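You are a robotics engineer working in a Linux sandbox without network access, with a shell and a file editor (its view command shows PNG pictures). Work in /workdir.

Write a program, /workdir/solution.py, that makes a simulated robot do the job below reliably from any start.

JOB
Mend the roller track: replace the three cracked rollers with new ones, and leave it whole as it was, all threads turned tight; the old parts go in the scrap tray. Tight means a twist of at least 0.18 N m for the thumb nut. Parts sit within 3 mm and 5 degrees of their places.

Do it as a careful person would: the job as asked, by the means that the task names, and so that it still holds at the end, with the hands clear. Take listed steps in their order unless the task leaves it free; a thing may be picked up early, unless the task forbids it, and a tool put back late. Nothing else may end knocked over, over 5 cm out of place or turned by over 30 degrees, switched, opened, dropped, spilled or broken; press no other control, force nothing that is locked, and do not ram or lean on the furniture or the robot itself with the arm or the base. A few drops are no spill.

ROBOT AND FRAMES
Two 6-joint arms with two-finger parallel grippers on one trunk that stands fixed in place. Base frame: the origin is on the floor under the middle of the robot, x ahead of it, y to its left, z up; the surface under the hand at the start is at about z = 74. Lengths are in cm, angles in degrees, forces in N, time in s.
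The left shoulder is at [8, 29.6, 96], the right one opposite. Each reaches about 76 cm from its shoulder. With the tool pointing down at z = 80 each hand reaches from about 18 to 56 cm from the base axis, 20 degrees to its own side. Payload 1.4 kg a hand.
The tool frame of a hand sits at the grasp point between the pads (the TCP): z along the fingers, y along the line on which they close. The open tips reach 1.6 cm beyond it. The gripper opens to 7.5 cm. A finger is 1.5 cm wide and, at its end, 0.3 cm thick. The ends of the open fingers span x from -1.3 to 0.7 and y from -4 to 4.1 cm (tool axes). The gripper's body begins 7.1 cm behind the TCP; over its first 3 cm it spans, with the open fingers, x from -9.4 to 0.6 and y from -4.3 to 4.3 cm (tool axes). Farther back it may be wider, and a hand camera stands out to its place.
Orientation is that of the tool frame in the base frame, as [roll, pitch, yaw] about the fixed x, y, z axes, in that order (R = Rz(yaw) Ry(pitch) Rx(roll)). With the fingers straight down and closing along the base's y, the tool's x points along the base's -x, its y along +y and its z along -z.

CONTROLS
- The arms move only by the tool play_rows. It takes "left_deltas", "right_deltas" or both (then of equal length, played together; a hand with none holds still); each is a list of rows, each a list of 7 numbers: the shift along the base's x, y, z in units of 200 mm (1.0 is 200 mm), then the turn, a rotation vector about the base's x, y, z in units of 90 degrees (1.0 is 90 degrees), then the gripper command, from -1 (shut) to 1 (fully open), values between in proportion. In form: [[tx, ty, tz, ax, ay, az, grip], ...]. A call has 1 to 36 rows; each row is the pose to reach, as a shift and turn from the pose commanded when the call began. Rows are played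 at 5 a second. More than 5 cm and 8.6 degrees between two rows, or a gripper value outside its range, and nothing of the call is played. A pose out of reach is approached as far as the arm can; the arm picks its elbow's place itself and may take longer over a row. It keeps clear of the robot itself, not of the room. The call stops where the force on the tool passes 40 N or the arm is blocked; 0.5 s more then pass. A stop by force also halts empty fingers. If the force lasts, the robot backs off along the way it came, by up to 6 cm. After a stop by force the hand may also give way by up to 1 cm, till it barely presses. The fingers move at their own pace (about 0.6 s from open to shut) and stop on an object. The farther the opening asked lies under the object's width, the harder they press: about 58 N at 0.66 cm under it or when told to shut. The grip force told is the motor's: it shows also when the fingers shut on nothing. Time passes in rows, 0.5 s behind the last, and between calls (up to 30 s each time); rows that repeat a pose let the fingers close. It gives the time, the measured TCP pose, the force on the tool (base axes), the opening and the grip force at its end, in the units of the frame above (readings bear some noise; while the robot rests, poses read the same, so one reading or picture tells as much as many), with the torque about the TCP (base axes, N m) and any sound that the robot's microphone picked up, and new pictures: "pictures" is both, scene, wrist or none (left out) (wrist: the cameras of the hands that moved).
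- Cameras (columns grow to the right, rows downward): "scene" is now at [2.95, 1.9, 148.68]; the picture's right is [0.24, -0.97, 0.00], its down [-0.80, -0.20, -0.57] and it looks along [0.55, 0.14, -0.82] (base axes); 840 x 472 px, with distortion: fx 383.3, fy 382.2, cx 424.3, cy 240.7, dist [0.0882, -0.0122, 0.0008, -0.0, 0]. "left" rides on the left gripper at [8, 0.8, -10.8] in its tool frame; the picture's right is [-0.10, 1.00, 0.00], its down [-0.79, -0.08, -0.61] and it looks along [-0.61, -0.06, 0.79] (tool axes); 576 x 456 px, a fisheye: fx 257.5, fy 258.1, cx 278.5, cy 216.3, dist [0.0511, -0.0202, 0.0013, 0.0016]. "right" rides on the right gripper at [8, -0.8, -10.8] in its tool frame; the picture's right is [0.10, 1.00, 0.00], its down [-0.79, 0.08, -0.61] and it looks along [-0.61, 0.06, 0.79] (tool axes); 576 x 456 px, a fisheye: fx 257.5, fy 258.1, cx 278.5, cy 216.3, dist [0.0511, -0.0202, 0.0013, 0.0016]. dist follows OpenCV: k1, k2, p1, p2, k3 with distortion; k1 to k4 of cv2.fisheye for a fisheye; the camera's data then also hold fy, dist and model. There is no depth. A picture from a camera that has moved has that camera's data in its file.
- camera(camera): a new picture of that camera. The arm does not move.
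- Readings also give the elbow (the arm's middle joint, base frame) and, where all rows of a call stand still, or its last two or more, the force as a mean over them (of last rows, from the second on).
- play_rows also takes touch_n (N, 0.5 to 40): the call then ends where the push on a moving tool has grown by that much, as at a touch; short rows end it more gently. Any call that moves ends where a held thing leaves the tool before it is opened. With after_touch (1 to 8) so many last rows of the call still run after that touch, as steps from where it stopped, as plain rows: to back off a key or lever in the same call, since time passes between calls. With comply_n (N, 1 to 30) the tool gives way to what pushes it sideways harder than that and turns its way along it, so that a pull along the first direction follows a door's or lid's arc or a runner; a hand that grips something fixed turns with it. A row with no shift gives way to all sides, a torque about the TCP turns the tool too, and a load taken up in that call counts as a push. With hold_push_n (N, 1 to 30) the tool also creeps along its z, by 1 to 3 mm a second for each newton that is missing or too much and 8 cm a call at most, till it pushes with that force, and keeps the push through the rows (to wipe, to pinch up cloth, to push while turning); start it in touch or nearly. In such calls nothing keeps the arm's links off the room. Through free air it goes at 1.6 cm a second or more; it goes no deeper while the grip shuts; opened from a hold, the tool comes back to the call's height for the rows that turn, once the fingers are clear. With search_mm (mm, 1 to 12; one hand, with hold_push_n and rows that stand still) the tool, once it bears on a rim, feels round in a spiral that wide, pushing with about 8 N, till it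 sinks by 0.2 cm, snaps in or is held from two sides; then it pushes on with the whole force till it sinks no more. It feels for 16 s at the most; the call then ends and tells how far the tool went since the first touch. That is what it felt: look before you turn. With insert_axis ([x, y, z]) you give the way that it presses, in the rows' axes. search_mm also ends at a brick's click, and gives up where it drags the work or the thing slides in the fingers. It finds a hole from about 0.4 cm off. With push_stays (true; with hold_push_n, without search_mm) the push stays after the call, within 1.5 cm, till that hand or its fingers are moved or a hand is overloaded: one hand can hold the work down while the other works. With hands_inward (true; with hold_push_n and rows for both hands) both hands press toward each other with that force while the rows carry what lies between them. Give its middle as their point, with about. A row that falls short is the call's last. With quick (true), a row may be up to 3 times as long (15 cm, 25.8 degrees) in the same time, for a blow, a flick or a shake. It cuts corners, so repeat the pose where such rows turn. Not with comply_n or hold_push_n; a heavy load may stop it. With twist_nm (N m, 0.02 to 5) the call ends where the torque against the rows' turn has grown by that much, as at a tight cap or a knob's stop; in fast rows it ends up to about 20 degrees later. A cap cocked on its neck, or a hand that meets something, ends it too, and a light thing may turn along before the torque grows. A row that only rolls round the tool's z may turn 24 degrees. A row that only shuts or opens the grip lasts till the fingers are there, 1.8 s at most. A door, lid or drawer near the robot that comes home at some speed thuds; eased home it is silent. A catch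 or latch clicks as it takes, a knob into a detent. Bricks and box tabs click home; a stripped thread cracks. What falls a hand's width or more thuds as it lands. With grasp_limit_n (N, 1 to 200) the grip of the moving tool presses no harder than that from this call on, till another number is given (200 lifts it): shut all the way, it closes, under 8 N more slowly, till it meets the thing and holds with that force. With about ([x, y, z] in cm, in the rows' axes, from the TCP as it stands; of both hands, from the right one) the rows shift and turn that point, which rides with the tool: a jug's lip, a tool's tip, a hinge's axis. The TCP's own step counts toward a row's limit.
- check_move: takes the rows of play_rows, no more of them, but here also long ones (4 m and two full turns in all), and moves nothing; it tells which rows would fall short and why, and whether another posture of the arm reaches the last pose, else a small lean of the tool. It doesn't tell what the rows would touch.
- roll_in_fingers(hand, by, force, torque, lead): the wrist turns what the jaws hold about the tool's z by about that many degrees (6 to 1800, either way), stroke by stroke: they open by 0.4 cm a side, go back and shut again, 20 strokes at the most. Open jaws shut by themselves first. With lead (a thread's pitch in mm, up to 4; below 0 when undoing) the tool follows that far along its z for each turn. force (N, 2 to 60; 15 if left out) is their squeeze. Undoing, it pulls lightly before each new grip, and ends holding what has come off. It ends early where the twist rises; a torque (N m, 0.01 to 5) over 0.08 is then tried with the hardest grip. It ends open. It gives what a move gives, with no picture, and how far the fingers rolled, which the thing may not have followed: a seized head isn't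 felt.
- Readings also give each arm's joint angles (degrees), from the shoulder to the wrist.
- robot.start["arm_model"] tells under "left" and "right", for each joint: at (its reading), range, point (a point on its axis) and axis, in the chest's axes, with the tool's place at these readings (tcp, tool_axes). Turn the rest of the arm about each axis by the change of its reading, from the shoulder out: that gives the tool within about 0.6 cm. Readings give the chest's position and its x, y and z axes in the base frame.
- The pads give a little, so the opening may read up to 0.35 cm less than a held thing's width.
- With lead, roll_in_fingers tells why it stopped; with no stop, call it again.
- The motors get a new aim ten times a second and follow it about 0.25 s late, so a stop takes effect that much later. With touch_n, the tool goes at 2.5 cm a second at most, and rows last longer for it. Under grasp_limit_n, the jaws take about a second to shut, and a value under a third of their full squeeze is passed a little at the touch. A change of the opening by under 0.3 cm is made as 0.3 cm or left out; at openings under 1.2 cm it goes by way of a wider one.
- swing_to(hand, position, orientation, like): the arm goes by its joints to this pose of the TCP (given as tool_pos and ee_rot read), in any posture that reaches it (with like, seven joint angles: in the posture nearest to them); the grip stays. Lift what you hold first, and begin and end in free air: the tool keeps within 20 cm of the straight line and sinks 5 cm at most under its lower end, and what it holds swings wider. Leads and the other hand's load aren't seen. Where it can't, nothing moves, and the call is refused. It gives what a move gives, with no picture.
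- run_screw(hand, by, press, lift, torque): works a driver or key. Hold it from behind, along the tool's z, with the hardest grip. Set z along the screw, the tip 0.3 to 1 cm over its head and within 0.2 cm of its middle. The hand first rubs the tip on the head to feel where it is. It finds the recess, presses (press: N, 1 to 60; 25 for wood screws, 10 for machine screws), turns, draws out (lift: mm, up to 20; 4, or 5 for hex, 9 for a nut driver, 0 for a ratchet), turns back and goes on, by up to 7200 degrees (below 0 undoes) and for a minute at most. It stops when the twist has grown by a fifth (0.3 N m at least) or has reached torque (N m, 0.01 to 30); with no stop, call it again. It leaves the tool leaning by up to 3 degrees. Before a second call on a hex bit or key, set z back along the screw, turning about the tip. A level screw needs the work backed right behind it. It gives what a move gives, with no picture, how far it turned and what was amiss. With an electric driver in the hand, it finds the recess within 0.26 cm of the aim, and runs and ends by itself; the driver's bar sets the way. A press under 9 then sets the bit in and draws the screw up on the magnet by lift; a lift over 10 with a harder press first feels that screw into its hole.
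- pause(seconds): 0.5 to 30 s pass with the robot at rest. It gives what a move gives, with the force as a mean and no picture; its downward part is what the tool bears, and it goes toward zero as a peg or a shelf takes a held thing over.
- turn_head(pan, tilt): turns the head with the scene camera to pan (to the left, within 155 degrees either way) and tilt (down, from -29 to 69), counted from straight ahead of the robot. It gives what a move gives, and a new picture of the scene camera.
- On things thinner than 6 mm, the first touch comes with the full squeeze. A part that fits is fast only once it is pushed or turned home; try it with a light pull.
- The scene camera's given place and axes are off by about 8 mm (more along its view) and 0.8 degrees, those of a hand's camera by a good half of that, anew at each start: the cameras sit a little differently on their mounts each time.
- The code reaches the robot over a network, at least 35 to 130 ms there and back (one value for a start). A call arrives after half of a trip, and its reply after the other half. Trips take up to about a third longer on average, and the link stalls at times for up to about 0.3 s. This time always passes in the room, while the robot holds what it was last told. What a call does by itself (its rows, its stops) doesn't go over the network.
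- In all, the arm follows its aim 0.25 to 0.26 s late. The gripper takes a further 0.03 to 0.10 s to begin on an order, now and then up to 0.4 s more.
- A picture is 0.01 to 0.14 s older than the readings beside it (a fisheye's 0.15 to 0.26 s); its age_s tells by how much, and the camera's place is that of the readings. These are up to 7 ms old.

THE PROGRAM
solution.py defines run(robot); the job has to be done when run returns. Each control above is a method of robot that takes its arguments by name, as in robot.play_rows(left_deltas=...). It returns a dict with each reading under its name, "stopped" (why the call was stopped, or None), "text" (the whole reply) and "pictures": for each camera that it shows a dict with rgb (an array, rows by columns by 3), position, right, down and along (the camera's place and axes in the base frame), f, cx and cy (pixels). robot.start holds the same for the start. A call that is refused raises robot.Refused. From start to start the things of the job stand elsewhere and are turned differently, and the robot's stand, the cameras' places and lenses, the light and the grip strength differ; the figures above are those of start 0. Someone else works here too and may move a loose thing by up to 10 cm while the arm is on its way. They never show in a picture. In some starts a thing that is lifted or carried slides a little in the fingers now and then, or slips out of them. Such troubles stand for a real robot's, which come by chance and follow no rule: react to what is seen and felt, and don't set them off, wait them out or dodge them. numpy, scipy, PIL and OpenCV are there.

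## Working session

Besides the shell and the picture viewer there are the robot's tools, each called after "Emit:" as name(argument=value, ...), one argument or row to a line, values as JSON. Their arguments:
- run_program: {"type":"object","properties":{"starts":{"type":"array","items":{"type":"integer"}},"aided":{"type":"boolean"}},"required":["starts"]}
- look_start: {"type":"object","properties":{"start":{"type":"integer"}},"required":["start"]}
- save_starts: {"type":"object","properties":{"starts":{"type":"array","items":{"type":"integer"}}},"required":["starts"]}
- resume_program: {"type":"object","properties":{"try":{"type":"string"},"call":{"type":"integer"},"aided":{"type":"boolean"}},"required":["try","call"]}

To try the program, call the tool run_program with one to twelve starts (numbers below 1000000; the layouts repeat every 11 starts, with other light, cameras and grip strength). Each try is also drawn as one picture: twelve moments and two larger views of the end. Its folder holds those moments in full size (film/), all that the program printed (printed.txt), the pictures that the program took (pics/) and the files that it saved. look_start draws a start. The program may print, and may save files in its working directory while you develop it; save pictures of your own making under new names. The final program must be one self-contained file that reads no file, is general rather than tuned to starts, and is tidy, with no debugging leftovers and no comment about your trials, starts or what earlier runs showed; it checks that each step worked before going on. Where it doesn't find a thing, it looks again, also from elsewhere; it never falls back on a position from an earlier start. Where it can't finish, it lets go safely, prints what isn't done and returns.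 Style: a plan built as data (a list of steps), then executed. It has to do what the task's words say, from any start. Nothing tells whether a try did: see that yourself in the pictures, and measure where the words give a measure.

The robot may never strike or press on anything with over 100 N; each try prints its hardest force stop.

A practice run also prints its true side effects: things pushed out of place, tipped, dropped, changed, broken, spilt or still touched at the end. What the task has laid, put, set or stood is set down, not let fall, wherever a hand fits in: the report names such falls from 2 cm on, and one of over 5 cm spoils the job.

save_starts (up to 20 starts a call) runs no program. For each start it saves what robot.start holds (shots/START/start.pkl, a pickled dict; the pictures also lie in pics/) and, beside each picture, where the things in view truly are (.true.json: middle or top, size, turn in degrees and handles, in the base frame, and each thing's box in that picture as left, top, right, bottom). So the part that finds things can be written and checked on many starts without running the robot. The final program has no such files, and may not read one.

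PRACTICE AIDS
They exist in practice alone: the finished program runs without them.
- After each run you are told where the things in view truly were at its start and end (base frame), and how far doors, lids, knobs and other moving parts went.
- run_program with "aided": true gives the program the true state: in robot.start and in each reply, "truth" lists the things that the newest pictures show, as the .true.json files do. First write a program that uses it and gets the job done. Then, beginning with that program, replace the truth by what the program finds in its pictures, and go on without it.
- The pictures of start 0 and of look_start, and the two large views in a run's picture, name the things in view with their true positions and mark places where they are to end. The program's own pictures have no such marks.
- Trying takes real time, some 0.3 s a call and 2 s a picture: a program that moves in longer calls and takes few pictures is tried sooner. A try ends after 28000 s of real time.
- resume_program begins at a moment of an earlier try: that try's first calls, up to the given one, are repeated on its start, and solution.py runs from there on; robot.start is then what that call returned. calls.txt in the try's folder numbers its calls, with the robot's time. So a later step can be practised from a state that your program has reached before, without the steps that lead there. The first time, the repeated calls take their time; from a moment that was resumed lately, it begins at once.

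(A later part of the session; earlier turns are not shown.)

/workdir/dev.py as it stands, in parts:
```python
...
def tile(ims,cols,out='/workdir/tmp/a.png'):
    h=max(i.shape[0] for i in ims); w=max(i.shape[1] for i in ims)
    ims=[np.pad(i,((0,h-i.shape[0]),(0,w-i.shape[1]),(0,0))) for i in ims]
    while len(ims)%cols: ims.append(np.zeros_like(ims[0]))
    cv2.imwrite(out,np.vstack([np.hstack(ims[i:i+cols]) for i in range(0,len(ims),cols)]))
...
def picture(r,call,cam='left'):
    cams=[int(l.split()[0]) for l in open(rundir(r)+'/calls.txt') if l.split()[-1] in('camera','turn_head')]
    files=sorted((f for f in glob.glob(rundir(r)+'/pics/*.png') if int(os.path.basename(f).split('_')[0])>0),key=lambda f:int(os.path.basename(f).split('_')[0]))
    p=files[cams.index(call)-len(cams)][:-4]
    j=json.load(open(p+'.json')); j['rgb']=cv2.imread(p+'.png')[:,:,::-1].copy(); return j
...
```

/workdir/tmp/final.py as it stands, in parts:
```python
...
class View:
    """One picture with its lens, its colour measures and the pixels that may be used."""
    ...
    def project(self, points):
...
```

```bash
cd /workdir && cat src/d_parts.py src/e_bench.py
```

```text
# ---------------------------------------------------------------- the things of the job
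# The track's frame: origin on the table under its middle, x along the rollers, away from the robot.

TABLE = 74.0
SLOTS = (13.0, 7.8, 2.6, -2.6, -7.8, -13.0)
RAIL, RAIL_TOP, RAIL_LENGTH = 8.7, 4.6, 32.4
AXLE_HEIGHT, AXLE_REACH = 4.0, 8.9
STUD_TOP, PITCH, THREAD_LENGTH = 7.35, 0.125, 0.78
BAR_SEAT = pose((-RAIL, 0, 5.4))
TRACK_PATTERN = [("blue", 0, 0, 13, 29, 0.8), ("yellow", RAIL, 0, 2.4, RAIL_LENGTH, 0.7),
                 ("yellow", RAIL, 0, 5, RAIL_LENGTH + 6, -0.3)]


def in_slot(slot, tip_x=AXLE_REACH, tip_z=AXLE_HEIGHT, tilt=0.0):
    """A roller's pose in the track, by the tip of its far axle and how far its near end is lifted."""
    return pose((tip_x, slot, tip_z), (0, tilt, 0)) @ pose((-AXLE_REACH, 0, 0))


def on_stud(rise, yaw):
    """The near nut's pose, that far above its seat, for a hand at that yaw."""
    return flat(-RAIL, 0, 6.95 + rise, yaw + 90)


def roller_shapes(colour, at=(0, 0, 0), weight=1.0):
    return [Cylinder(at, 0, 1.6, 14.4, colour, weight, caps=0.3)]


def bar_shapes(x=0.0, z=0.0):
    holes = [Cylinder((x, y, z + 0.8), 2, 0.36, 0, "dark", 0.7, faces=1) for y in (-10.4, 10.4)]
    return [Box((x, 0, z), (2, RAIL_LENGTH, 1.6), "yellow")] + holes


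def nut_shapes(x=0.0, z=0.0, colour=None):
    return [Cylinder((x, 0, z + 0.25), 2, 1.4, 1.0, colour), Cylinder((x, 0, z - 0.5), 2, 0.8, 0.5, colour)]


def frame_shapes(slots_show):
    """The rails, the stud, the far bar and its nut; the near rail's notched top shows with its bar off."""
    shapes = [Box((x, 0, RAIL_TOP / 2), (2, RAIL_LENGTH, RAIL_TOP)) for x in (-RAIL, RAIL)]
    shapes += bar_shapes(RAIL, 5.4) + nut_shapes(RAIL, 6.95) + [Cylinder((-RAIL, 0, 6), 2, 0.4, 2.7)]
    ends = [-RAIL_LENGTH / 2] + [y + d for y in sorted(SLOTS) for d in (-0.67, 0.67)] + [RAIL_LENGTH / 2]
    front, back = -RAIL - 1, -RAIL + 1
    for a, b in zip(ends[::2], ends[1::2]) if slots_show else ():
        shapes += [Line((front, a, RAIL_TOP), (front, b, RAIL_TOP), (1, 0, 0), "pale"),
                   Line((front, a, RAIL_TOP), (back, a, RAIL_TOP), (0, 1, 0), "pale", 0.7),
                   Line((front, b, RAIL_TOP), (back, b, RAIL_TOP), (0, -1, 0), "pale", 0.7)]
    return shapes


def strip_pattern(colour, length, width, margin=1.5, against=1.0):
    """A strip of a colour, and a margin in which that colour counts against it."""
    outer = (length + 2 * margin, width + 2 * margin)
    return [(colour, 0, 0, length, width, 1 + against * length * width / np.prod(outer)),
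            (colour, 0, 0, *outer, -against)]


class Part:
    """A loose thing: seat is its pose in the track while it is fitted there, T its last known
    pose in the room, in_hand its pose in the tool while it is held. Each kind also tells:

    size     its length, width and height
    turns    the turns about its z that leave it the same
    coarse   how much less exact than usual its shapes are
    heights  its height on the table and on top of the track
    lies     the heights and turns at which it may come to lie
    spread   how far it may be from where it is expected, lying; slide: the same in the fingers
    grips    poses of the hand on it, the proper one first; width: the opening on it
    leeway   how far it may have slid from the proper grip and still be fitted
    """

    turns, coarse = (0, 180), 1

    def __init__(self, seat=None, T=None):
        self.seat, self.T, self.in_hand, self.aside = seat, T, None, False

    def is_shown(self, fit, least):
        return fit.share > least and fit.firm > 0.3 and fit.count > 15

    def has_fallen_over(self, T):
        return slope_of(T) > 40

    def ways(self, T):
        """The poses that describe the part at T, each with a grip for it; the better ones first."""
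        poses = sorted((T @ pose(turn=(0, 0, turn)) for turn in self.turns), key=lambda T: -T[0, 0])
        return [(T, grip) for grip in self.grips for T in poses]

    def corners(self):
        return (np.indices((2, 2, 2)).reshape(3, -1).T - 0.5) * self.size


class Roller(Part):
    size, width = (2 * AXLE_REACH, 3.2, 3.2), 3.2
    heights = (2.0, 6.8)
    lies = (lying(2.0), lying(4.0), lying(4.0, 17), lying(5.0, -17), lying(6.8))
    spread, slide = (1.5, 1.5, 1.0, 0.01, 5, 4), (0.5, 0.1, 0.4, 0.1, 4, 1)
    leeway = (1.2, 1, 0.6, 15, 8, 5)
    near_end = [Cylinder((-8.85, 0, 0), 0, 0.4, 0, "pale", 0.5, faces=-1),
                Cylinder((-7.35, 0, 0), 0, 1.575, 0.3, "dark", faces=-1)]

    def __init__(self, colour, seat=None, T=None):
        super().__init__(seat, T)
        self.colour, self.cracked = colour, colour == "pale"
        self.name = "cracked roller" if self.cracked else "sound roller"
        self.shapes = roller_shapes(colour) + self.near_end
        self.pattern = strip_pattern(colour, 14.4, 3.2, 1.2)
        # Fingertips that reached lower on a new roller would pinch the ridges of its rest.
        depth = 0.7 if self.cracked else 1.05
        self.grips = (hand_pose((-4, 0, depth), 0, 38), hand_pose((0, 0, depth)))

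    def has_fallen_over(self, T):
        return False

    def fitted_shapes(self):
        return roller_shapes(self.colour, self.seat[:3, 3], 0.3 if self.cracked else 0.6)


class Bar(Part):
    name, size, width = "guide bar", (2, RAIL_LENGTH, 1.6), 2.0
    heights = (0.8, 7.0)
    lies = (lying(0.8), lying(5.4), lying(7.0), lying(1.0, 90), lying(6.6, 90))
    spread, slide = (1.5, 1.5, 0.7, 3, 0.7, 4), (0.05, 0.5, 0.3, 3, 0.5, 1)
    leeway = (1, 2.5, 0.7, 10, 5, 5)
    shapes = bar_shapes() + [Cylinder((0, 0, 0.8), 2, 0.47, 0, "dark", 2.0, faces=1)]
    pattern = strip_pattern("yellow", 2.4, RAIL_LENGTH)
    grips = (hand_pose((0, 0, 1.35), -90),)

    def fitted_shapes(self):
        return bar_shapes(*self.seat[[0, 2], 3])

    def ways(self, T):
        if not self.has_fallen_over(T):
            return super().ways(T)
        grip = pitched(-90) @ hand_pose((0, 0, 1.7), -90)
        return [(level @ pitched(90), grip) for level, _ in super().ways(levelled(T))]

    def righted(self):
        """Its pose over the table when it is tipped so far that it will fall flat."""
        return [lying(1.25, 40)]


class Nut(Part):
    name, size, width = "thumb nut", (2.9, 2.9, 1.5), 2.85
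    turns = (0, 45, 90, 135, -45)
    heights = (0.75, 7.8)
    lies = (lying(0.75), lying(5.5), lying(6.95), lying(7.8),
            *(lying(1.4, 90, yaw) for yaw in range(0, 360, 30)))
    spread, slide = (1.5, 1.5, 0.05, 0.1, 0.1, 0.01), (0.2, 0.3, 0.01, 0.03, 0.03, 0.01)
    leeway = (0.6, 0.6, 0.6, 5, 5, 5)
    shapes = nut_shapes(colour="drab") + [
        Cylinder((0, 0, 0.75 * side), 2, 0.37, 0, "black", 3.0, faces=side) for side in (1, -1)]
    pattern = strip_pattern("drab", 2.5, 2.5, 2, 2)
    grips = (hand_pose((0, 0, 1.35), -90),)

    def fitted_shapes(self):
        return nut_shapes(*self.seat[[0, 2], 3])

    def ways(self, T):
        """On its rim it is gripped leaning, so that leaning the other way stands it up."""
        if not self.has_fallen_over(T):
            return super().ways(T)
        head = apply(T, (0, 0, 0.25))
        return [(T, inv(T) @ hand_pose(head, yaw_of(T) + yaw, lean) @ pose((0, 0, -1)))
                for yaw, lean in ((180, 42), (0, -30), (0, -15), (0, 0))]

    def righted(self):
        """Its poses over the table when the hand has leant over as far as it can, or it is upright."""
        T = min((hand_pose((0, 0, 0), 0, lean) @ self.in_hand for lean in range(-30, 43, 6)), key=slope_of)
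        return [flat(0, 0, 0.9, yaw) @ pose(turn=turn_of(T)) for yaw in range(0, 360, 45)]


class Tray(Part):
    name, size, width = "scrap tray", (22.4, 13.9, 4), 3.2
    heights, lies, coarse = (2.0,), (lying(2.0),), 2.5
    spread = (2.5, 2.5, 1, 1, 1, 5)
    shapes = [Box((0, 0, 0), size, "tray")]
    pattern = strip_pattern("red", 22.5, 14)
    # It is never gripped: above these poses a hand that holds a roller sees it well.
    grips = tuple(pose((-4, 0, 0), (roll, 0, 0)) @ hand_pose((-4, 0, 0.7), 0, 38) for roll in (-20, -32))

    def is_shown(self, fit, least):
        return fit.share > 0.5 and fit.firm > 0.2


# ---------------------------------------------------------------- where things are

ASIDE = hand_pose((27, 45, 99))
CARRY, CLEAR = TABLE + 11.5, TABLE + 9.0  # least heights of the tool and of its load on their way
NUDGES = [(0, 0, 0), (1, 0, 0), (-1, 0, 0), (0, 1, 0), (0, -1, 0)]  # other places from which a fit may begin


class Bench:
    """Keeps the places of the track and of the parts up to date from the pictures."""

    def __init__(self, robot):
        self.robot, self.arm = robot, Arm(robot, "left")
        self.track = self.ground = self.held = None
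        self.nut, self.bar, self.tray = Nut(on_stud(0, 0)), Bar(BAR_SEAT), Tray()
        self.rollers = [Roller("blue", in_slot(slot)) for slot in SLOTS]
        self.scene_fix = np.eye(4)

    def roller_in(self, slot):
        return next((r for r in self.rollers if r.seat is not None and r.seat[1, 3] == slot), None)

    def place_of(self, part):
        if part is self.held:
            return self.arm.tool @ part.in_hand
        return part.T if part.seat is None else self.track @ part.seat

    def held_in_track(self):
        return inv(self.track) @ self.place_of(self.held)

    def unseat(self, part):
        part.T, part.seat = self.place_of(part), None

    def track_shapes(self, without=None):
        fitted = [p for p in (self.nut, self.bar, *self.rollers) if p.seat is not None and p is not without]
        return sum((part.fitted_shapes() for part in fitted), frame_shapes(self.bar.seat is None))

    def load(self):
        return [(self.held.shapes, self.place_of(self.held))] if self.held else []

    def is_on_table(self, part):
        return (part.T - self.track)[2, 3] < part.heights[0] + 1.0 and not self.in_tray(part.T)

    def in_tray(self, T):
        if self.tray.T is None:
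            return False
        return bool((np.abs((inv(self.tray.T) @ T)[:3, 3]) < (6, 6, 3.5)).all())

    # ------------------------------------------------------------ the track

    def scene(self):
        view = View(self.robot.camera(camera="scene")["pictures"]["scene"])
        view.place = self.scene_fix @ view.place
        return view

    def fit_track(self, view):
        return Fit(view, self.track_shapes(), self.track, (1.5, 1.5, 1, 3, 3, 4), self.load())

    def catch_track(self, view, guesses):
        """Like fit_track, for guesses that may be some centimetres off."""
        return max((Fit(view, self.track_shapes(), guess, (3, 3, 1.5, 5, 5, 8), self.load(), WIDE,
                        begin=guess @ pose(1.8 * np.array(nudge)))
                    for guess in (levelled(T, TABLE) for T in guesses) for nudge in NUDGES),
                   key=lambda fit: fit.count)

    def observe(self):
        """Looks at what the hand holds, and at the track."""
        view = self.arm.look()
        if self.held:
            self.see_held()
        fit = self.fit_track(view)
        if fit.share < 0.6:
            fit = max(fit, self.catch_track(view, [self.track]), key=lambda fit: fit.share)
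        if fit.share < 0.45:
            raise Trouble("the track is not where it was")
        self.track = fit.T

    def sits_well(self, part):
        """Whether the last picture shows a fitted part in its seat."""
        seat = self.track @ part.seat
        fit = Fit(self.arm.look(), part.shapes, seat, np.minimum(part.spread, (0.5, 0.5, 0.5, 2, 2, 2)),
                  [(self.track_shapes(part), self.track)], (6, 4, 3, 2, 2))
        off = np.abs(apply(inv(seat) @ fit.T, part.corners()) - part.corners()).max()
        note("sits", part.name, part.seat[1, 3], fit.share, fit.count, off)
        return fit.share > 0.5 and off < 0.55

    # ------------------------------------------------------------ the parts

    def see_held(self):
        """Notes how the held part lies in the fingers; tells whether the picture shows it."""
        part = self.held
        if self.arm.width < part.width - 0.7:
            raise Trouble(f"the {part.name} has slipped out")
        view, expected, others = self.arm.look(), self.place_of(part), [(self.track_shapes(), self.track)]
        for give, reaches, least in ((1, NEAR, 0.5), (2, WIDE, 0.65)):
            fit = Fit(view, part.shapes, expected, give * np.array(part.slide), others, reaches, 0.3)
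            if part.is_shown(fit, least):
                part.in_hand = inv(self.arm.tool) @ fit.T
                return True
        note("held unseen", part.name, fit.share, fit.firm, fit.count)
        return False

    def match(self, part, guess, reaches, nudge=(0, 0, 0)):
        spread = np.add(part.spread, (0, 0, 0, 0, 0, 20 * abs(guess[2, 0])))  # on its side it may face any way
        return Fit(self.arm.look(), part.shapes, guess, spread,
                   [(self.track_shapes(part), self.track)] + self.load(), part.coarse * np.array(reaches),
                   0.3, pose(nudge) @ guess, levelled(guess))

    def see(self, part):
        """Looks at a part that is about where it is expected, and gives its pose."""
        if part.seat is not None:
            self.observe()
            return self.place_of(part)
        fits = [self.match(part, part.T, WIDE[3:])]
        if min(fits[0].share, fits[0].firm) < 0.65:
            fits += [self.match(part, part.T, WIDE[2:], nudge) for nudge in NUDGES]
        fit = max(fits, key=lambda fit: fit.share + fit.firm)
        if not part.is_shown(fit, 0.45):
            note("unseen", part.name, fit.share, fit.firm, fit.count)
            raise Trouble(f"the {part.name} is not where it was")
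        part.T = fit.T
        return part.T

    def is_another(self, part, T, view):
        """Whether what is seen at T is a like thing that is known to be there, or is where the part cannot lie."""
        if not (22 < T[0, 3] < 64 and -30 < T[1, 3] < 64 and -1.5 < T[2, 3] - TABLE < 10.5):
            return True
        if self.track is None:
            return False
        there = (inv(self.track) @ T)[:3, 3]
        beyond = (np.abs(there[:2]) - (RAIL, RAIL_LENGTH / 2)).max()
        if part in (self.nut, self.bar) and (beyond > 2.5 if there[2] > 3.8 else beyond < 0):
            return True
        twins = [self.place_of(r)[:3, 3] for r in self.rollers
                 if r.seat is not None and r is not part and r.name == part.name]
        twins += [apply(self.track, (RAIL, 0, z)) for kind, z in ((self.bar, 5.4), (self.nut, 7.3)) if part is kind]
        eye = view.place[:3, 3]
        in_line = any(np.linalg.norm(np.cross(unit(T[:3, 3] - eye), twin - eye)) < 1.4 for twin in twins)
        return in_line or (part.name == "cracked roller" and self.in_tray(T))

    def search(self, part, view, heights):
        """Level poses at which a picture shows something like the part, those near its last place first."""
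        yaws = [0] if part is self.nut else np.arange(-90, 90, 3)
        found = [T for height in heights for T in TopView(view, TABLE + height).search(part.pattern, yaws)
                 if not self.is_another(part, T, view)]
        last = self.place_of(part)
        return found if last is None else sorted(found, key=lambda T: np.linalg.norm((T - last)[:2, 3]))

    def open_seats(self, part):
        return {self.nut: [on_stud(THREAD_LENGTH, 0)], self.bar: [BAR_SEAT], self.tray: []}.get(
            part, [in_slot(slot) for slot in SLOTS if not self.roller_in(slot)])

    def note_seat(self, part):
        """Notes it if a part that was thought to be loose is in a seat of the track."""
        there = inv(self.track) @ part.T
        for seat in self.open_seats(part):
            square = part is self.nut or abs(there[0, 0]) > np.cos(np.radians(2.5))
            if square and (np.abs((there - seat)[:3, 3]) < (0.6, 0.6, 1.2 if part is self.nut else 0.4)).all():
                part.seat = seat

    def spot(self, part, guess):
        """Makes out a part in the hand's picture, at the guess or anywhere round it."""
        view = self.arm.look()
        fits = [self.match(part, guess, WIDE[3:])]
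        plain = min(fits[0].share, fits[0].firm) > 0.7 and not part.has_fallen_over(guess)
        if not plain or self.is_another(part, fits[0].T, view):
            fits += [self.match(part, guess, WIDE[2:], 1.3 * np.array(nudge)) for nudge in NUDGES]
            places = [guess] + [self.track @ seat for seat in self.open_seats(part)]
            for height in {lie[2, 3] for lie in part.lies}:
                for T in places + self.search(part, view, [height])[:4]:
                    lies = [levelled(T, TABLE) @ lie for lie in part.lies if lie[2, 3] == height]
                    fits += [self.match(part, T, WIDE[1:]) for T in lies if not self.is_another(part, T, view)]
        fits = [fit for fit in fits if part.is_shown(fit, 0.7 if part.has_fallen_over(fit.T) else 0.6)
                and fit.count > 25 and not self.is_another(part, fit.T, view)]
        fits.sort(key=lambda fit: 0.03 * np.linalg.norm((fit.T - guess)[:2, 3]) + 0.35 * part.has_fallen_over(fit.T)
                  - fit.share - fit.firm)
        note("spot", part.name, [(round(f.share, 2), round(f.firm, 2), f.count, twist_of(f.T), np.linalg.norm((f.T - guess)[:2, 3]).round(1)) for f in fits[:1]], len(fits))
        if fits:
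            part.T = fits[0].T
            self.note_seat(part)
        return bool(fits)

    # ------------------------------------------------------------ room

    def aloft(self, hand):
        """That pose of the hand, lifted till it and its load clear all that stands on the table."""
        lack = CARRY - hand[2, 3]
        if self.held:
            lack = max(lack, CLEAR - apply(hand @ self.held.in_hand, self.held.corners())[:, 2].min())
        return raised(hand, max(lack, 0))

    def gets_to(self, hand):
        return self.arm.reaches(hand) and self.arm.reaches(self.aloft(hand), 5)

    def crowding(self, part, hand):
        """How many points of the open hand at that pose would be in other things than the part."""
        fingers = self.arm.finger_outlines(part.width + 1.5)
        points = apply(raised(hand, -0.2), np.vstack(fingers + [self.arm.BULK]))
        things = [(self.track_shapes(part), self.track)] + [
            (p.shapes, p.T) for p in (self.tray, self.nut, self.bar, *self.rollers)
            if p is not part and p is not self.held and p.seat is None and p.T is not None]
        return sum(int(shape.hides(apply(inv(T), hand[:3, 3] + (0, 0, 500)), apply(inv(T), points)).sum())
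                   for shapes, T in things for shape in shapes if shape.solid)

    def best_grip(self, part, T):
        """The part's pose, turned to suit, and a grip on it that is within reach and has room."""
        if part is self.nut and not part.has_fallen_over(T):
            T = flat(*T[:3, 3], yaw_of(self.track))
        ways = [(T, grip) for T, grip in part.ways(T) if self.gets_to(T @ grip)]
        return min(ways, key=lambda way: self.crowding(part, way[0] @ way[1]), default=None)

    def free_lane(self):
        """Where across the scrap tray the held roller finds most room; of equal places, the outermost."""
        view, across, lanes = self.arm.look(), np.arange(-6.4, 6.5, 0.2), np.arange(-3.9, 3.2, 0.2)
        points = apply(self.tray.T, [(x, y, 0) for y in across for x in np.arange(-7, 1)])
        uv, to = view.project(points), inv(self.place_of(self.held))
        seen = view.usable(uv) & ~self.held.shapes[0].hides(apply(to, view.place[:3, 3]), apply(to, points))
        seen, red = seen.reshape(len(across), -1), view.sample(view.tint["red"], uv).reshape(len(across), -1)
        taken = np.clip(2 * (seen * (1 - red)).sum(1) / (seen.sum(1) + 0.01) - 0.7, 0, 1)
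        note("tray", "".join(str(min(int(10 * t), 9)) for t in taken))
        return lanes[np.argmin(np.clip(2.6 - np.abs(lanes[:, None] - across), 0, 1) @ taken - 0.05 * np.abs(lanes))]

    def mark_ground(self, part, T, bare):
        ground = self.ground
        under = np.abs(apply(inv(levelled(T)), ground.points)[..., :2]) < np.array(part.size[:2]) / 2 + 1.5
        ground.maps["table"][under.all(2)] = bare

    def free_spot(self, part, attitudes):
        """A place for the held part on the bare table, by choice in front of the track; it is then taken."""
        ground, yaw = self.ground, yaw_of(self.track)
        room = np.array(part.size[:2]) + (4.5 if part is self.nut else 3)
        wish = apply(self.track, {self.nut: (-18.5, 0, 0), self.bar: (-13.8, 0, 0)}.get(part, (-12, 27, 0)))
        cost = (np.linalg.norm(ground.points - wish, axis=2)
                + 300 * np.maximum(0.97 - ground.score([("table", 0, 0, *room, 1.0)], yaw), 0))
        for cell in np.argsort(cost, axis=None)[:3000:10]:
            for T in (flat(*ground.points.reshape(-1, 3)[cell], yaw) @ attitude for attitude in attitudes):
                hand = T @ inv(part.in_hand)
                if not self.crowding(part, hand) and self.gets_to(hand):
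                    self.mark_ground(part, T, 0)
                    return T
        raise Trouble(f"there is no room for the {part.name}")
```

```bash
cd /workdir && cat src/f_hands.py; cat > tmp/v.py <<'E'
exec(open('/workdir/dev.py').read())
ims=[]
for c in (101,113,115,117,128,130,132,143,145,147,162,164):
    j=picture('038_start108',c); im=np.ascontiguousarray(j['rgb'][:,:,::-1]); im=(255*np.clip(im/max(90,np.percentile(im,99.5)),0,1)**.7).astype(np.uint8)
    v=View(j); uv=v.project(np.array([[37.0,12.3,74.7]]))[0]
    cv2.circle(im,(int(uv[0]),int(uv[1])),25,(0,0,255),1)
    cv2.putText(im,str(c),(4,20),0,.7,(0,255,255),2); ims.append(cv2.resize(im,None,fx=.8,fy=.8,interpolation=cv2.INTER_AREA))
tile(ims,4)
E
python tmp/v.py
```

```text
# ---------------------------------------------------------------- finding, taking and setting down

class Handler(Bench):
    """Moves the hand by what the pictures show."""

    def hand_for(self, T):
        return T @ inv(self.held.in_hand)

    def travel(self, goal, pace=1.0):
        """Goes straight to a near goal; to a far one up, across and down."""
        start, path = self.arm.aim, []
        if not is_near(raised(start, (goal - start)[2, 3]), goal, 2, 15):
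            up, down = ([self.aloft(T)] if self.aloft(T)[2, 3] > T[2, 3] + 0.05 else [] for T in (start, goal))
            front = self.aloft(hand_pose((start + goal)[:3, 3] / 2, (yaw_of(start) + yaw_of(goal)) / 2))
            wide = abs(yaw_of(start) - yaw_of(goal)) > 160  # the wrist cannot turn by way of the rear
            path = up + [front] + down if wide else up + down
        self.arm.settle(*path, goal, pace=pace)

    def steer(self, locate, within, looks=3):
        """Looks and corrects until the tool is at the pose that locate gives."""
        for _ in range(looks):
            goal = locate()
            if is_near(self.arm.tool, goal, within, 6 * within):
                break
            self.travel(goal, 0.6)

    def bring(self, place, within=0.1):
        """Steers the held part to a place in the track."""
        def locate():
            self.observe()
            if not (self.see_held() and self.held_well(1.2)):
                raise Trouble(f"the {self.held.name} has shifted in the fingers")
            return self.hand_for(self.track @ place)
        self.steer(locate, within)

    def push(self, place):
        """Presses the held part toward a place in the track, and tells where it got to."""
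        self.arm.press(self.hand_for(self.track @ place), pace=0.2)
        self.observe()
        return self.held_in_track()

    def lookouts(self):
        """Pictures of the table: from the head with the arm aside, then from the hand above it."""
        self.travel(ASIDE)
        yield self.scene()
        for x, y in ((42, 12), (42, 38), (40, -8), (50, 25), (34, 25)):
            self.travel(hand_pose((x, y, TABLE + 20), 0, 25))
            yield self.arm.look()

    def guesses(self, part):
        if self.place_of(part) is not None:
            yield self.place_of(part)
        for view in self.lookouts():
            yield from self.search(part, view, part.heights)[:3]

    def look_for(self, part):
        """Brings the hand over a part, wherever it now is; tells whether it was found."""
        if part.seat is not None:
            self.travel(self.aloft(self.place_of(part) @ part.grips[0]))
            self.observe()
            if part is self.nut or self.sits_well(part):
                return True
            self.unseat(part)
        for guess in self.guesses(part):
            way = self.best_grip(part, levelled(guess, min(guess[2, 3], TABLE + 7)))
            if way:
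                self.travel(self.aloft(way[0] @ way[1]))
                if self.spot(part, guess):
                    return True
        return False

    def find(self, part):
        """Finds a part, and sets it upright if it has fallen over."""
        for _ in range(5):
            if not self.look_for(part):
                raise Trouble(f"the {part.name} is not to be seen")
            if not part.has_fallen_over(self.place_of(part)):
                return
            self.take(part)
            self.lift()
            self.put_aside()
        raise Trouble(f"the {part.name} does not stay upright")

    def draw_clear(self, part, hand):
        """Draws a part away from what is beside it, with the shut fingertips on its top."""
        arm, across = self.arm, unit(hand[:3, 1] * (1, 1, 0))
        shift = min((3.5 * across, -3.5 * across), key=lambda shift: self.crowding(part, pose(shift) @ hand))
        height = np.ptp(apply(part.T, part.corners())[:, 2])
        tips = pose(turn=np.cross((0, 0, 15), unit(shift))) @ hand_pose((0, 0, 1.6), yaw_of(hand))
        arm.set_jaws(0)
        self.steer(lambda: raised(pose(self.see(part)[:3, 3]) @ tips, height / 2 + 1), 0.2)
        aim = arm.bearing_down(raised(arm.aim, -1), 4)
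        arm.press(aim)
        note("on top", arm.tool[:3, 3], arm.reading("force"))
        arm.press(pose(shift) @ aim)
        note("drawn", arm.tool[:3, 3], arm.reading("force"))
        part.T = pose(shift) @ part.T

    def take(self, part):
        """Grips a part that has been found."""
        arm, grip = self.arm, part.grips[0]
        if part.seat is None:
            way = self.best_grip(part, part.T)
            if way is None:
                raise Trouble(f"the {part.name} is out of reach")
            part.T, grip = way
            note("crowding", self.crowding(part, part.T @ grip))
            if self.crowding(part, part.T @ grip) and self.is_on_table(part):
                self.draw_clear(part, part.T @ grip)
                raise Trouble(f"the {part.name} lay too near something")
        arm.set_jaws(part.width + 1.5)
        self.steer(lambda: raised(self.see(part) @ grip, 3), 0.4)
        self.steer(lambda: self.see(part) @ grip, 0.13, 4)
        note("take", part.name, step_between(arm.tool, self.place_of(part) @ grip))
        arm.set_jaws(0)
        if not -0.6 < arm.width - part.width < 0.25:
            raise Trouble(f"the {part.name} is not between the fingers")
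        self.hold(part)

    def hold(self, part):
        part.T = self.see(part)
        part.in_hand = inv(self.arm.tool) @ part.T
        self.held, part.seat, part.aside = part, None, False
        if self.is_on_table(part):
            self.mark_ground(part, part.T, 1)

    def held_well(self, slack=1.0):
        slid = twist_of(self.held.grips[0] @ self.held.in_hand)
        return bool((np.abs(slid) < slack * np.array(self.held.leeway)).all())

    def lift(self):
        self.arm.move(raised(self.arm.aim, 2.5), pace=0.4)
        self.see_held()

    def lift_to_fit(self):
        """Lifts the part just taken; if that shifts it in the fingers, it goes back for a new grip."""
        hand, proper = self.arm.aim, self.held_well()
        self.lift()
        name = self.held.name
        note("slid", name, twist_of(self.held.grips[0] @ self.held.in_hand))
        if not self.held_well():
            if proper:
                self.arm.press(hand)
                self.see_held()
                self.let_go()
            raise Trouble(f"the {name} has to be gripped anew")

    def let_go(self, seat=None):
        """Opens the fingers and draws them up, in the plane of their pads."""
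        arm, part, across = self.arm, self.held, self.arm.aim[:3, 1]
        part.T, part.seat, self.held = self.place_of(part), seat, None
        arm.set_jaws(arm.width + 1.3)
        arm.move(pose(4.5 * unit((0, 0, 1) - across[2] * across)) @ arm.aim, pace=0.6)

    def lower(self, T):
        """Lowers the held part toward T till it rests; tells how far above T that is."""
        self.travel(raised(self.hand_for(T), 4))
        self.see_held()
        self.arm.press(raised(self.hand_for(T), 1.2), pace=0.5)
        if (self.place_of(self.held) - T)[2, 3] < 2.0:
            self.arm.press(self.arm.bearing_down(self.hand_for(T), 2))
        note("lowered", self.held.name, step_between(T, self.place_of(self.held)), self.arm.reading("force"))
        return (self.place_of(self.held) - T)[2, 3]

    def put_aside(self):
        part = self.held
        fallen = part.has_fallen_over(part.T)
        if self.lower(self.free_spot(part, part.righted() if fallen else [lying(part.size[2] / 2)])) > 0.9:
            self.lift()
            raise Trouble(f"something lies where the {part.name} was to go")
        self.let_go()
        if fallen:
            part.T = levelled(part.T, self.track[2, 3] + part.heights[0])
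        else:
            self.see(part)
        part.aside = True
```

View /workdir/tmp/a.png

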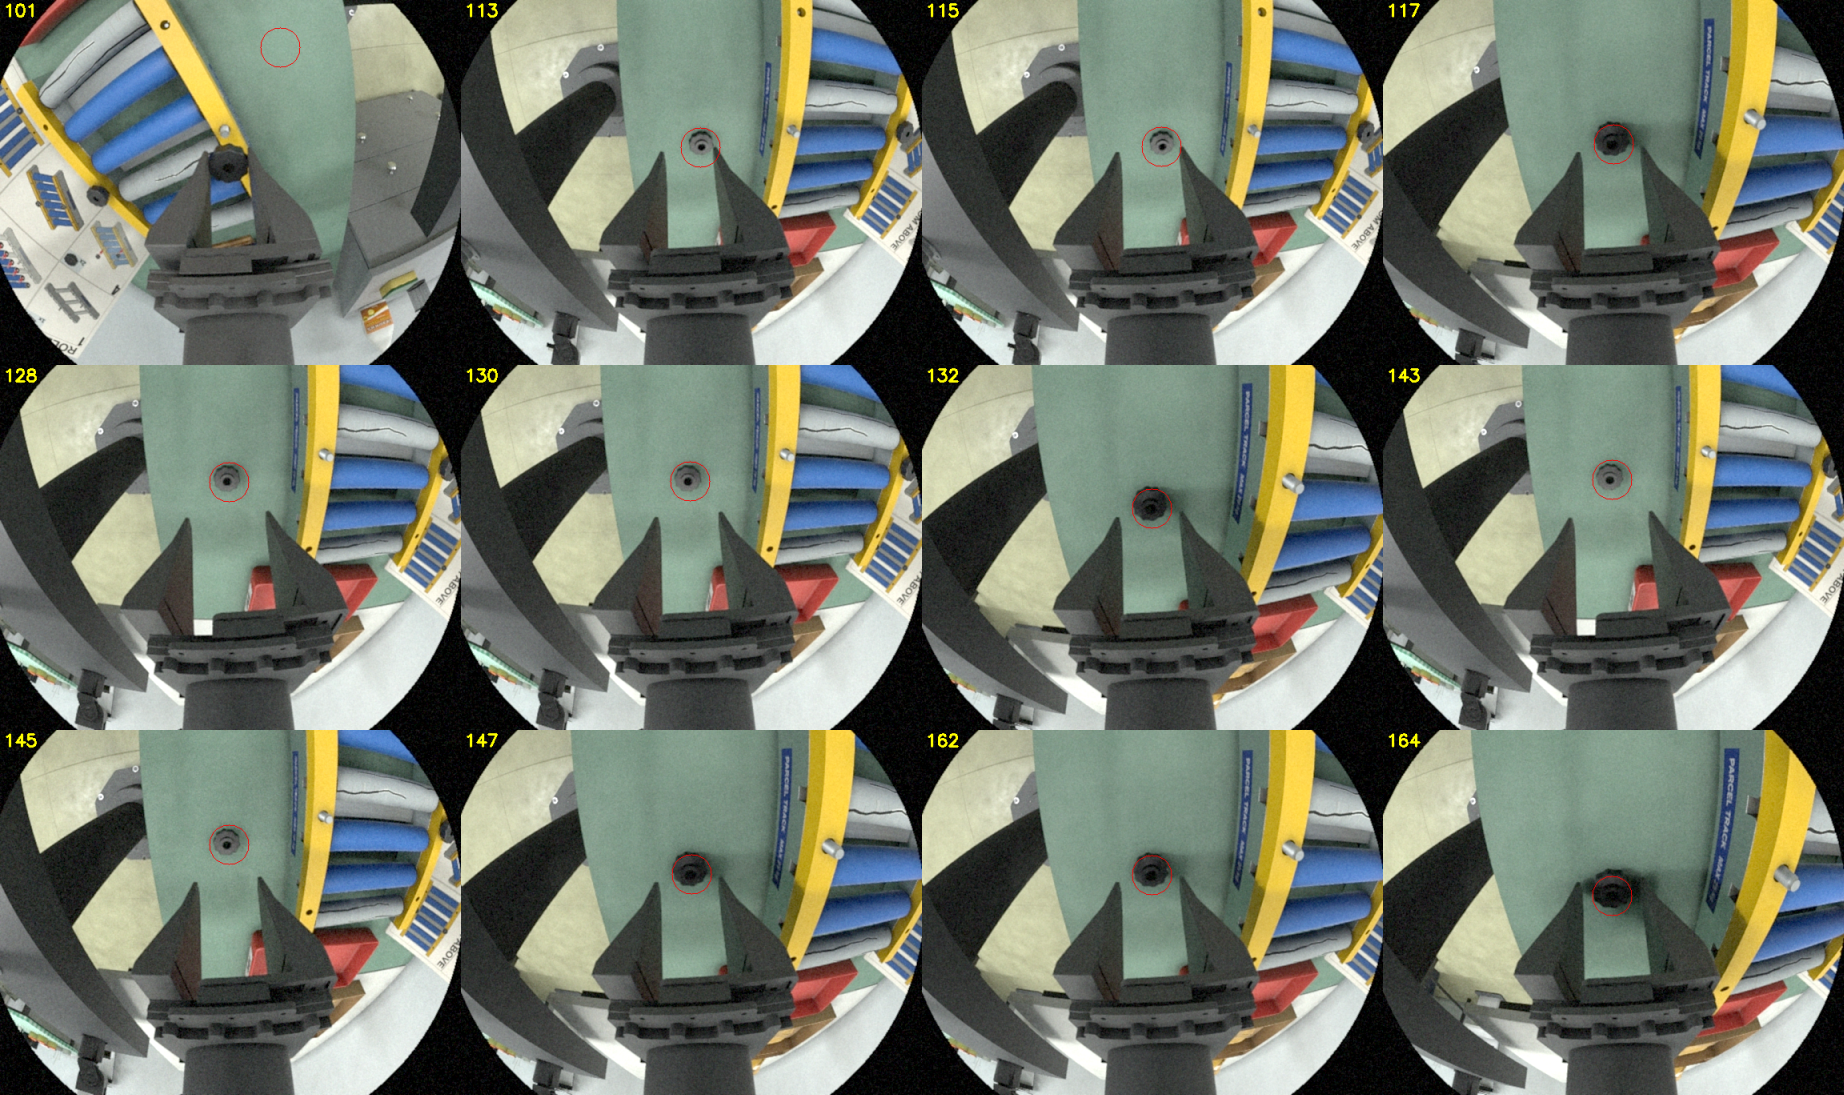

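```bash
cd /workdir && cat > tmp/v.py <<'E'
exec(open('/workdir/dev.py').read())
ims=[]
for c in (101,113,115,117,128,132,147,164):
    j=picture('038_start108',c); im=np.ascontiguousarray(j['rgb'][:,:,::-1]); im=(255*np.clip(im/max(90,np.percentile(im,99.5)),0,1)**.55).astype(np.uint8)
    v=View(j); uv=v.project(np.array([[37.0,12.3,74.7]]))[0] if c>101 else (285,205)
    x,y=int(uv[0]),int(uv[1]); im=cv2.resize(im[y-40:y+40,x-40:x+40],None,fx=5,fy=5,interpolation=cv2.INTER_CUBIC)
    cv2.putText(im,str(c),(4,20),0,.7,(0,255,255),2); ims.append(im)
tile(ims,4)
E
python tmp/v.py; cat src/b_vision.py
```

```text
# ---------------------------------------------------------------- pictures

class View:
    """One picture with its lens, its colour measures and the pixels that may be used."""

    def __init__(self, picture):
        self.lens = picture
        self.place = np.eye(4)
        self.place[:3, :3] = Rotation.from_matrix(
            np.c_[picture["right"], picture["down"], picture["along"]]).as_matrix()
        self.place[:3, 3] = picture["position"]
        self.fisheye = picture.get("model") == "fisheye"
        rgb = picture["rgb"].astype(np.float32)
        lit = cv2.blur(rgb.sum(2), (9, 9)) > 24
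        self.rgb = cv2.GaussianBlur(rgb * np.float32(70 / rgb[lit].mean()), (0, 0), 0.7)
        r, g, b = cv2.split(self.rgb)
        self.sharp = {"yellow": (r + g) / 2 - b, "blue": b - (r + g) / 2, "pale": r + b - g,
                      "dark": -(r + g + b) / 3, "black": -18 * (r + g + b + 15) ** 0.4}
        r, g, b = cv2.split(cv2.GaussianBlur(self.rgb, (0, 0), 1.0))
        total = r + g + b + 30
        self.sharp["drab"] = self.sharp["black"] + 150 * (r + b - 2 * g) / total
        self.tint = {"yellow": np.clip(((np.minimum(r, 1.1 * g) - b) / total - 0.08) / 0.12, 0, 1),
                     "blue": np.clip(((b - np.maximum(r, 0.9 * g)) / total - 0.07) / 0.1, 0, 1),
                     "red": np.clip(((r - np.maximum(1.5 * g, b)) / total - 0.02) / 0.1, 0, 1)}
        # The tray counts as one red shape, with its label and what lies in it.
        self.sharp["tray"] = 40 * cv2.morphologyEx(self.tint["red"], cv2.MORPH_CLOSE, np.ones((41, 41), np.uint8))
        self.free = np.ones(rgb.shape[:2], np.uint8)
        if self.fisheye:
            v, u = np.indices(self.free.shape)
            self.free[np.hypot(u - picture["cx"], v - picture["cy"]) > 1.08 * picture["f"]] = 0

    def project(self, points):
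        X, k = apply(inv(self.place), points), self.lens["dist"]
        x, y, z = X[..., 0], X[..., 1], X[..., 2]
        if self.fisheye:
            r = np.hypot(x, y) + 1e-9
            t = np.arctan2(r, z)
            t2 = t * t
            s = t * (1 + t2 * (k[0] + t2 * (k[1] + t2 * (k[2] + t2 * k[3])))) / r
            x, y = s * x, s * y
        else:
            x, y = x / np.maximum(z, 1e-3), y / np.maximum(z, 1e-3)
            r2 = np.minimum(x * x + y * y, 3.5)
            s = 1 + r2 * (k[0] + r2 * (k[1] + r2 * k[4]))
            x, y = (s * x + 2 * k[2] * x * y + k[3] * (r2 + 2 * x * x),
                    s * y + 2 * k[3] * x * y + k[2] * (r2 + 2 * y * y))
        return np.stack([self.lens["f"] * x + self.lens["cx"],
                         self.lens.get("fy", self.lens["f"]) * y + self.lens["cy"]], -1)

    @staticmethod
    def sample(image, uv, mode=cv2.INTER_LINEAR):
        uv = np.asarray(uv, np.float32)
        if uv.size == 0:
            return np.zeros(uv.shape[:-1] + image.shape[2:], image.dtype)
        out = cv2.remap(image, uv.reshape(len(uv), -1, 2), None, mode)
        return out.reshape(uv.shape[:-1] + image.shape[2:])

    def usable(self, uv):
        return self.sample(self.free, uv, cv2.INTER_NEAREST) > 0

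    def cover(self, pixels):
        """Rules out a polygon of the picture, with a small margin."""
        polygon = [np.round(pixels).astype(np.int32)]
        cv2.fillPoly(self.free, polygon, 0)
        cv2.polylines(self.free, polygon, True, 0, 4)

    def find_edges(self, uv, normal, colours, reach):
        """Distance along each outward normal to where that colour ends, and how clear it is."""
        steps = np.arange(-reach - 1.5, reach + 1.6, 0.5)
        tangent = normal[:, ::-1] * [1, -1]
        grid = (uv[:, None, None] + steps[None, :, None, None] * normal[:, None, None]
                + np.array([-1.5, 0, 1.5])[None, None, :, None] * tangent[:, None, None])
        level = np.zeros(grid.shape[:2])
        for colour in set(colours):
            pick = colours == colour
            by_tint = reach > 3 and colour in self.tint
            image = 40 * self.tint[colour] if by_tint else self.sharp[colour]
            level[pick] = self.sample(image, grid[pick]).mean(2)
        free = self.usable(grid[:, :, 1])
        fall = np.where(free[:, :-4] & free[:, 4:], level[:, :-4] - level[:, 4:], 0)
        at = steps[2:-2]
        k = np.argmax(fall[:, 1:-1] * np.exp(-0.35 * (at[1:-1] / reach) ** 2), 1) + 1
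        rows = np.arange(len(k))
        a, b, c = fall[rows, k - 1], fall[rows, k], fall[rows, k + 1]
        peak = (b >= 0.97 * np.maximum(a, c)) & (np.minimum(a, c) > 0)
        shift = np.clip(0.5 * (a - c) / np.minimum(a - 2 * b + c, -1e-6), -1, 1)
        return at[k] + 0.5 * shift, np.clip((b - 3) / 10, 0, 1) * peak


# ---------------------------------------------------------------- shapes

class Box:
    solid = True

    def __init__(self, centre, size, colour=None, weight=1.0):
        self.centre, self.half = np.array(centre, float), np.array(size, float) / 2
        self.colour, self.weight = colour, weight

    def outline(self, eye, gap):
        """Points on the outline seen from eye, the outline's direction and the way inward."""
        eye, out = eye - self.centre, []
        for a, b, c in ((0, 1, 2), (1, 2, 0), (2, 0, 1)):
            for sb, sc in ((1, 1), (1, -1), (-1, 1), (-1, -1)):
                if (sb * eye[b] > self.half[b]) == (sc * eye[c] > self.half[c]):
                    continue
                n = max(2, int(2 * self.half[a] / (gap if self.half[a] > 2 else gap / 2)))
                row = np.zeros((n, 3, 3))
                row[:, 0, a] = np.linspace(-1, 1, n + 2)[1:-1] * self.half[a]
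                row[:, 0, b], row[:, 0, c] = sb * self.half[b], sc * self.half[c]
                row[:, 0] += self.centre
                row[:, 1, a] = 1
                row[:, 2, b], row[:, 2, c] = -sb, -sc
                out.append(row)
        return np.concatenate(out) if out else np.zeros((0, 3, 3))

    def hides(self, eye, points):
        d = points - eye
        d = np.where(np.abs(d) < 1e-9, 1e-9, d)
        a, b = (self.centre - self.half - eye) / d, (self.centre + self.half - eye) / d
        enter, leave = np.minimum(a, b).max(1), np.maximum(a, b).min(1)
        return (enter < leave) & (enter < 0.995) & (leave > 0)


class Cylinder:
    """It may end in caps of another colour. One that faces a way (1, -1) is a mark on another shape."""

    def __init__(self, centre, axis, radius, length, colour=None, weight=1.0, caps=0.0, faces=0):
        self.centre, self.radius, self.half = np.array(centre, float), radius, length / 2
        self.axes = np.roll(np.eye(3), -axis, 0)
        self.colour, self.weight, self.caps, self.faces, self.solid = colour, weight, caps, faces, not faces

    def outline(self, eye, gap):
        e = self.axes @ (eye - self.centre)
        if self.faces and not 0.2 < self.faces * unit(e)[0] < 0.96:  # straight on, one looks through a hole
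            return np.zeros((0, 3, 3))
        away, facing, out = np.hypot(e[1], e[2]), np.arctan2(e[2], e[1]), []
        spread = np.arccos(min(1.0, self.radius / away)) if self.half > 0 else 0.0

        def add(along, angle, straight):
            along, angle = np.broadcast_arrays(along, angle)
            c, s, zero = np.cos(angle), np.sin(angle), np.zeros(len(angle))
            point = np.c_[along, self.radius * c, self.radius * s]
            way = np.c_[zero + 1, zero, zero] if straight else np.c_[zero, -s, c]
            inward = np.c_[zero, -c, -s]
            if not straight and self.half > 0:
                inward = np.c_[-np.sign(along), zero, zero]
            out.append(np.stack([point, way, inward], 1))

        if spread > 0:
            n = max(2, int(2 * self.half / gap))
            for side in (-1, 1):
                add(np.linspace(-1, 1, n + 2)[1:-1] * self.half, facing + side * spread, True)
        n = max(12, int(4 * np.pi * self.radius / gap))
        angle = (np.arange(n) + 0.5) / n * 2 * np.pi - np.pi
        for end in ((-1, 1) if self.half > 0 else (np.sign(e[0]),)):
            beyond = end * e[0] > self.half and not self.caps
            keep = np.abs(angle) > spread if beyond else np.abs(angle) < spread
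            add(end * self.half, facing + angle[keep], False)
        rows = np.concatenate(out) @ self.axes
        rows[:, 0] += self.centre
        return rows

    def hides(self, eye, points):
        e, d = self.axes @ (eye - self.centre), (points - eye) @ self.axes.T
        a = d[:, 1] ** 2 + d[:, 2] ** 2 + 1e-12
        b = d[:, 1] * e[1] + d[:, 2] * e[2]
        root = b * b - a * (e[1] ** 2 + e[2] ** 2 - self.radius ** 2)
        s = np.sqrt(np.maximum(root, 0))
        along = np.where(np.abs(d[:, 0]) < 1e-9, 1e-9, d[:, 0])
        u, v = (-self.half - self.caps - e[0]) / along, (self.half + self.caps - e[0]) / along
        enter = np.maximum((-b - s) / a, np.minimum(u, v))
        leave = np.minimum((-b + s) / a, np.maximum(u, v))
        return (root > 0) & (enter < leave) & (enter < 0.995) & (leave > 0)


class Line:
    """A fixed edge from a to b, with its colour on the side that inward points to."""

    solid = False

    def __init__(self, a, b, inward, colour, weight=1.0):
        self.a, self.b, self.inward = np.array(a, float), np.array(b, float), np.array(inward, float)
        self.colour, self.weight = colour, weight

    def outline(self, eye, gap):
        n = max(2, int(np.linalg.norm(self.b - self.a) / gap))
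        points = self.a + ((np.arange(n) + 0.5) / n)[:, None] * (self.b - self.a)
        return np.stack(np.broadcast_arrays(points, unit(self.b - self.a), self.inward), 1)


# ---------------------------------------------------------------- fitting shapes to a picture

NEAR, WIDE = (12, 8, 5, 3, 2.5, 2), (25, 20, 15, 10, 6, 4, 3, 2.5, 2)  # pixels within which edges are sought


class Fit:
    """Pose of a set of shapes, found from their edges in one picture.

    guess and spread (cm and degrees along the shapes' axes, or those given) say what is known
    beforehand; others are (shapes, pose) pairs that may stand in front. share tells how much of
    the outline was met, firm the same for those edges that fix the worse known of its x and y.
    """

    def __init__(self, view, shapes, guess, spread, others=(), reaches=NEAR, gap=0.5, begin=None, axes=None):
        self.view, self.shapes, self.others, self.gap = view, shapes, others, gap
        self.T = guess if begin is None else begin
        to = np.eye(6) if axes is None else np.kron(np.eye(2), (inv(axes) @ guess)[:3, :3])
        known = to.T @ np.diag(np.asarray(spread, float) ** -2) @ to
        self.share, self.firm, self.count = 0.0, 0.0, 0
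        for reach in reaches:
            points, uv, normal, colours, weight = self.edges()
            if len(points) < 6:
                break
            offset, clear = view.find_edges(uv, normal, colours, reach)
            target = uv + offset[:, None] * normal
            for scale in (0.6, 0.35, 0.25):
                miss, slope = self.misses(points, normal, target)
                w = weight * clear / (1 + (miss / max(scale * reach, 0.6)) ** 2) ** 2
                info = slope.T @ (slope * w[:, None]) / (1.0 + reach / 4) ** 2
                pull = slope.T @ (w * miss) / (1.0 + reach / 4) ** 2
                step = np.linalg.solve(info + known, pull - known @ twist_of(inv(guess) @ self.T))
                self.T = self.T @ pose(step[:3], step[3:])
            good = (np.abs(miss) < 0.6 * reach) & (clear > 0.15)
            self.count, self.share = int(good.sum()), float(weight @ good / weight.sum())
            telling = weight[:, None] * (slope @ to[:2].T) ** 2
            self.firm = float((good @ telling / (telling.sum(0) + 1e-9)).min())
            self.last = uv, normal, miss, clear, colours, points

    def edges(self):
        eye = (inv(self.T) @ self.view.place)[:3, 3]
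        drawn = [(s, s.outline(eye, self.gap)) for s in self.shapes if s.colour]
        rows = np.concatenate([r for _, r in drawn])
        owner = np.concatenate([np.full(len(r), k) for k, (_, r) in enumerate(drawn)])
        points, way, inward = rows[:, 0], rows[:, 1], rows[:, 2]
        across = unit(np.cross(way, points - eye))
        across *= -np.sign(np.sum(across * inward, 1))[:, None]
        uv = self.view.project(apply(self.T, points))
        keep = self.view.usable(uv)
        margin = across * np.linalg.norm(points - eye, axis=1)[:, None] * 0.008
        for shapes, T in ((self.shapes, self.T), *self.others):
            to = inv(T) @ self.T
            probes = apply(to, np.vstack([points + margin, points - margin]))
            for shape in (s for s in shapes if s.solid):
                own = np.array([shapes is self.shapes and (s is shape or not s.solid) for s, _ in drawn])[owner]
                keep &= own | ~shape.hides(apply(to, eye), probes).reshape(2, -1).any(0)
                if shapes is self.shapes and shape.colour == "drab":  # black shows no edge against black
                    keep &= own | ~shape.hides(eye, eye + 2 * (points + margin - eye))
        points, uv, way, across, owner = (a[keep] for a in (points, uv, way, across, owner))
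        tangent = self.view.project(apply(self.T, points + 0.05 * way)) - uv
        normal = unit(tangent)[:, ::-1] * [1, -1]
        crowded = np.clip(np.linalg.norm(tangent, axis=1) * self.gap / 0.05 / 4, 0.1, 1.5)
        outward = self.view.project(apply(self.T, points + 0.05 * across)) - uv
        normal *= np.sign(np.sum(normal * outward, 1))[:, None]
        return (points, uv, normal, np.array([s.colour for s, _ in drawn])[owner],
                np.array([s.weight for s, _ in drawn])[owner] * crowded)

    def misses(self, points, normal, target):
        uv = self.view.project(apply(self.T, points))
        moved = [self.view.project(apply(self.T @ pose(d[:3], d[3:]), points)) for d in 1e-3 * np.eye(6)]
        return (np.sum((target - uv) * normal, 1),
                np.stack([np.sum((m - uv) * normal, 1) for m in moved], 1) / 1e-3)


# ---------------------------------------------------------------- searching the whole table

class TopView:
    """The colours of a picture, laid out on a level plane over the table."""

    CELL, CORNER, SIZE = 0.3, np.array([20.0, -34.0]), (200, 350)

    def __init__(self, view, height):
        self.height = height
        grid = np.moveaxis(np.indices(self.SIZE), 0, -1) * self.CELL + self.CORNER
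        self.points = np.dstack([grid, np.full(self.SIZE, height)])
        uv = view.project(self.points)
        ahead = unit(apply(inv(view.place), self.points))[..., 2] > 0.45
        self.seen = view.usable(uv) & ahead
        self.maps = {name: view.sample(tint, uv) for name, tint in view.tint.items()}
        r, g, b = cv2.split(view.sample(cv2.GaussianBlur(view.rgb, (0, 0), 1.0), uv))
        light, green = r + g + b + 1, (2 * g - r - b) / (r + g + b + 30)
        plain = 1 - np.clip(sum(self.maps.values()), 0, 1)
        sure = self.seen & (plain > 0.9)
        sure &= green >= np.percentile(green[sure], 60) if sure.any() else False
        table_green, table_light = (np.median(a[sure]) if sure.any() else 1 for a in (green, light))
        table = np.clip(3 * green / table_green - 1.2, 0, 1) * plain
        self.maps["drab"] = np.clip(5 - 4 * light / table_light, 0, 1) * plain * (1 - table)
        self.maps["pale"] = np.clip(4 * light / table_light - 3, 0, 1) * plain * (1 - table)
        cool = (b - r) / (light + 30)
        self.maps["table"] = table * np.clip(2.5 + 30 * (cool - (np.median(cool[sure]) if sure.any() else 0)), 0, 1)
        self.maps = {name: (m * self.seen).astype(np.float32) for name, m in self.maps.items()}

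    def score(self, pattern, yaw):
        """How well the patches (colour, x, y, length, width, weight) match, at each cell."""
        half = int(max(np.hypot(abs(p[1]) + p[3] / 2, abs(p[2]) + p[4] / 2) for p in pattern) / self.CELL)
        offsets = (np.moveaxis(np.indices((2 * half + 1,) * 2), 0, -1) - half) * self.CELL
        local = offsets @ flat(0, 0, 0, yaw)[:2, :2]
        kernels = {}
        for colour, x, y, length, width, weight in pattern:
            inside = (np.abs(local - (x, y)) <= (length / 2, width / 2)).all(2)
            kernels[colour] = kernels.get(colour, 0) + inside * weight / inside.sum()
        return sum(cv2.filter2D(self.maps[colour], -1, kernel, borderType=cv2.BORDER_CONSTANT)
                   for colour, kernel in kernels.items())

    def search(self, pattern, yaws, least=0.45, most=10):
        """Level poses at which the pattern scores at least that much, the best first."""
        scores = np.array([self.score(pattern, yaw) for yaw in yaws])
        best, found = scores.max(0), []
        while best.max() > least and len(found) < most:
            i, j = np.unravel_index(best.argmax(), best.shape)
            x, y = self.CORNER + self.CELL * np.array([i, j])
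            found.append(flat(x, y, self.height, yaws[scores[:, i, j].argmax()]))
            best[(np.abs(apply(inv(found[-1]), self.points)[..., :2]) < pattern[0][3:5]).all(2)] = 0
        return found
```

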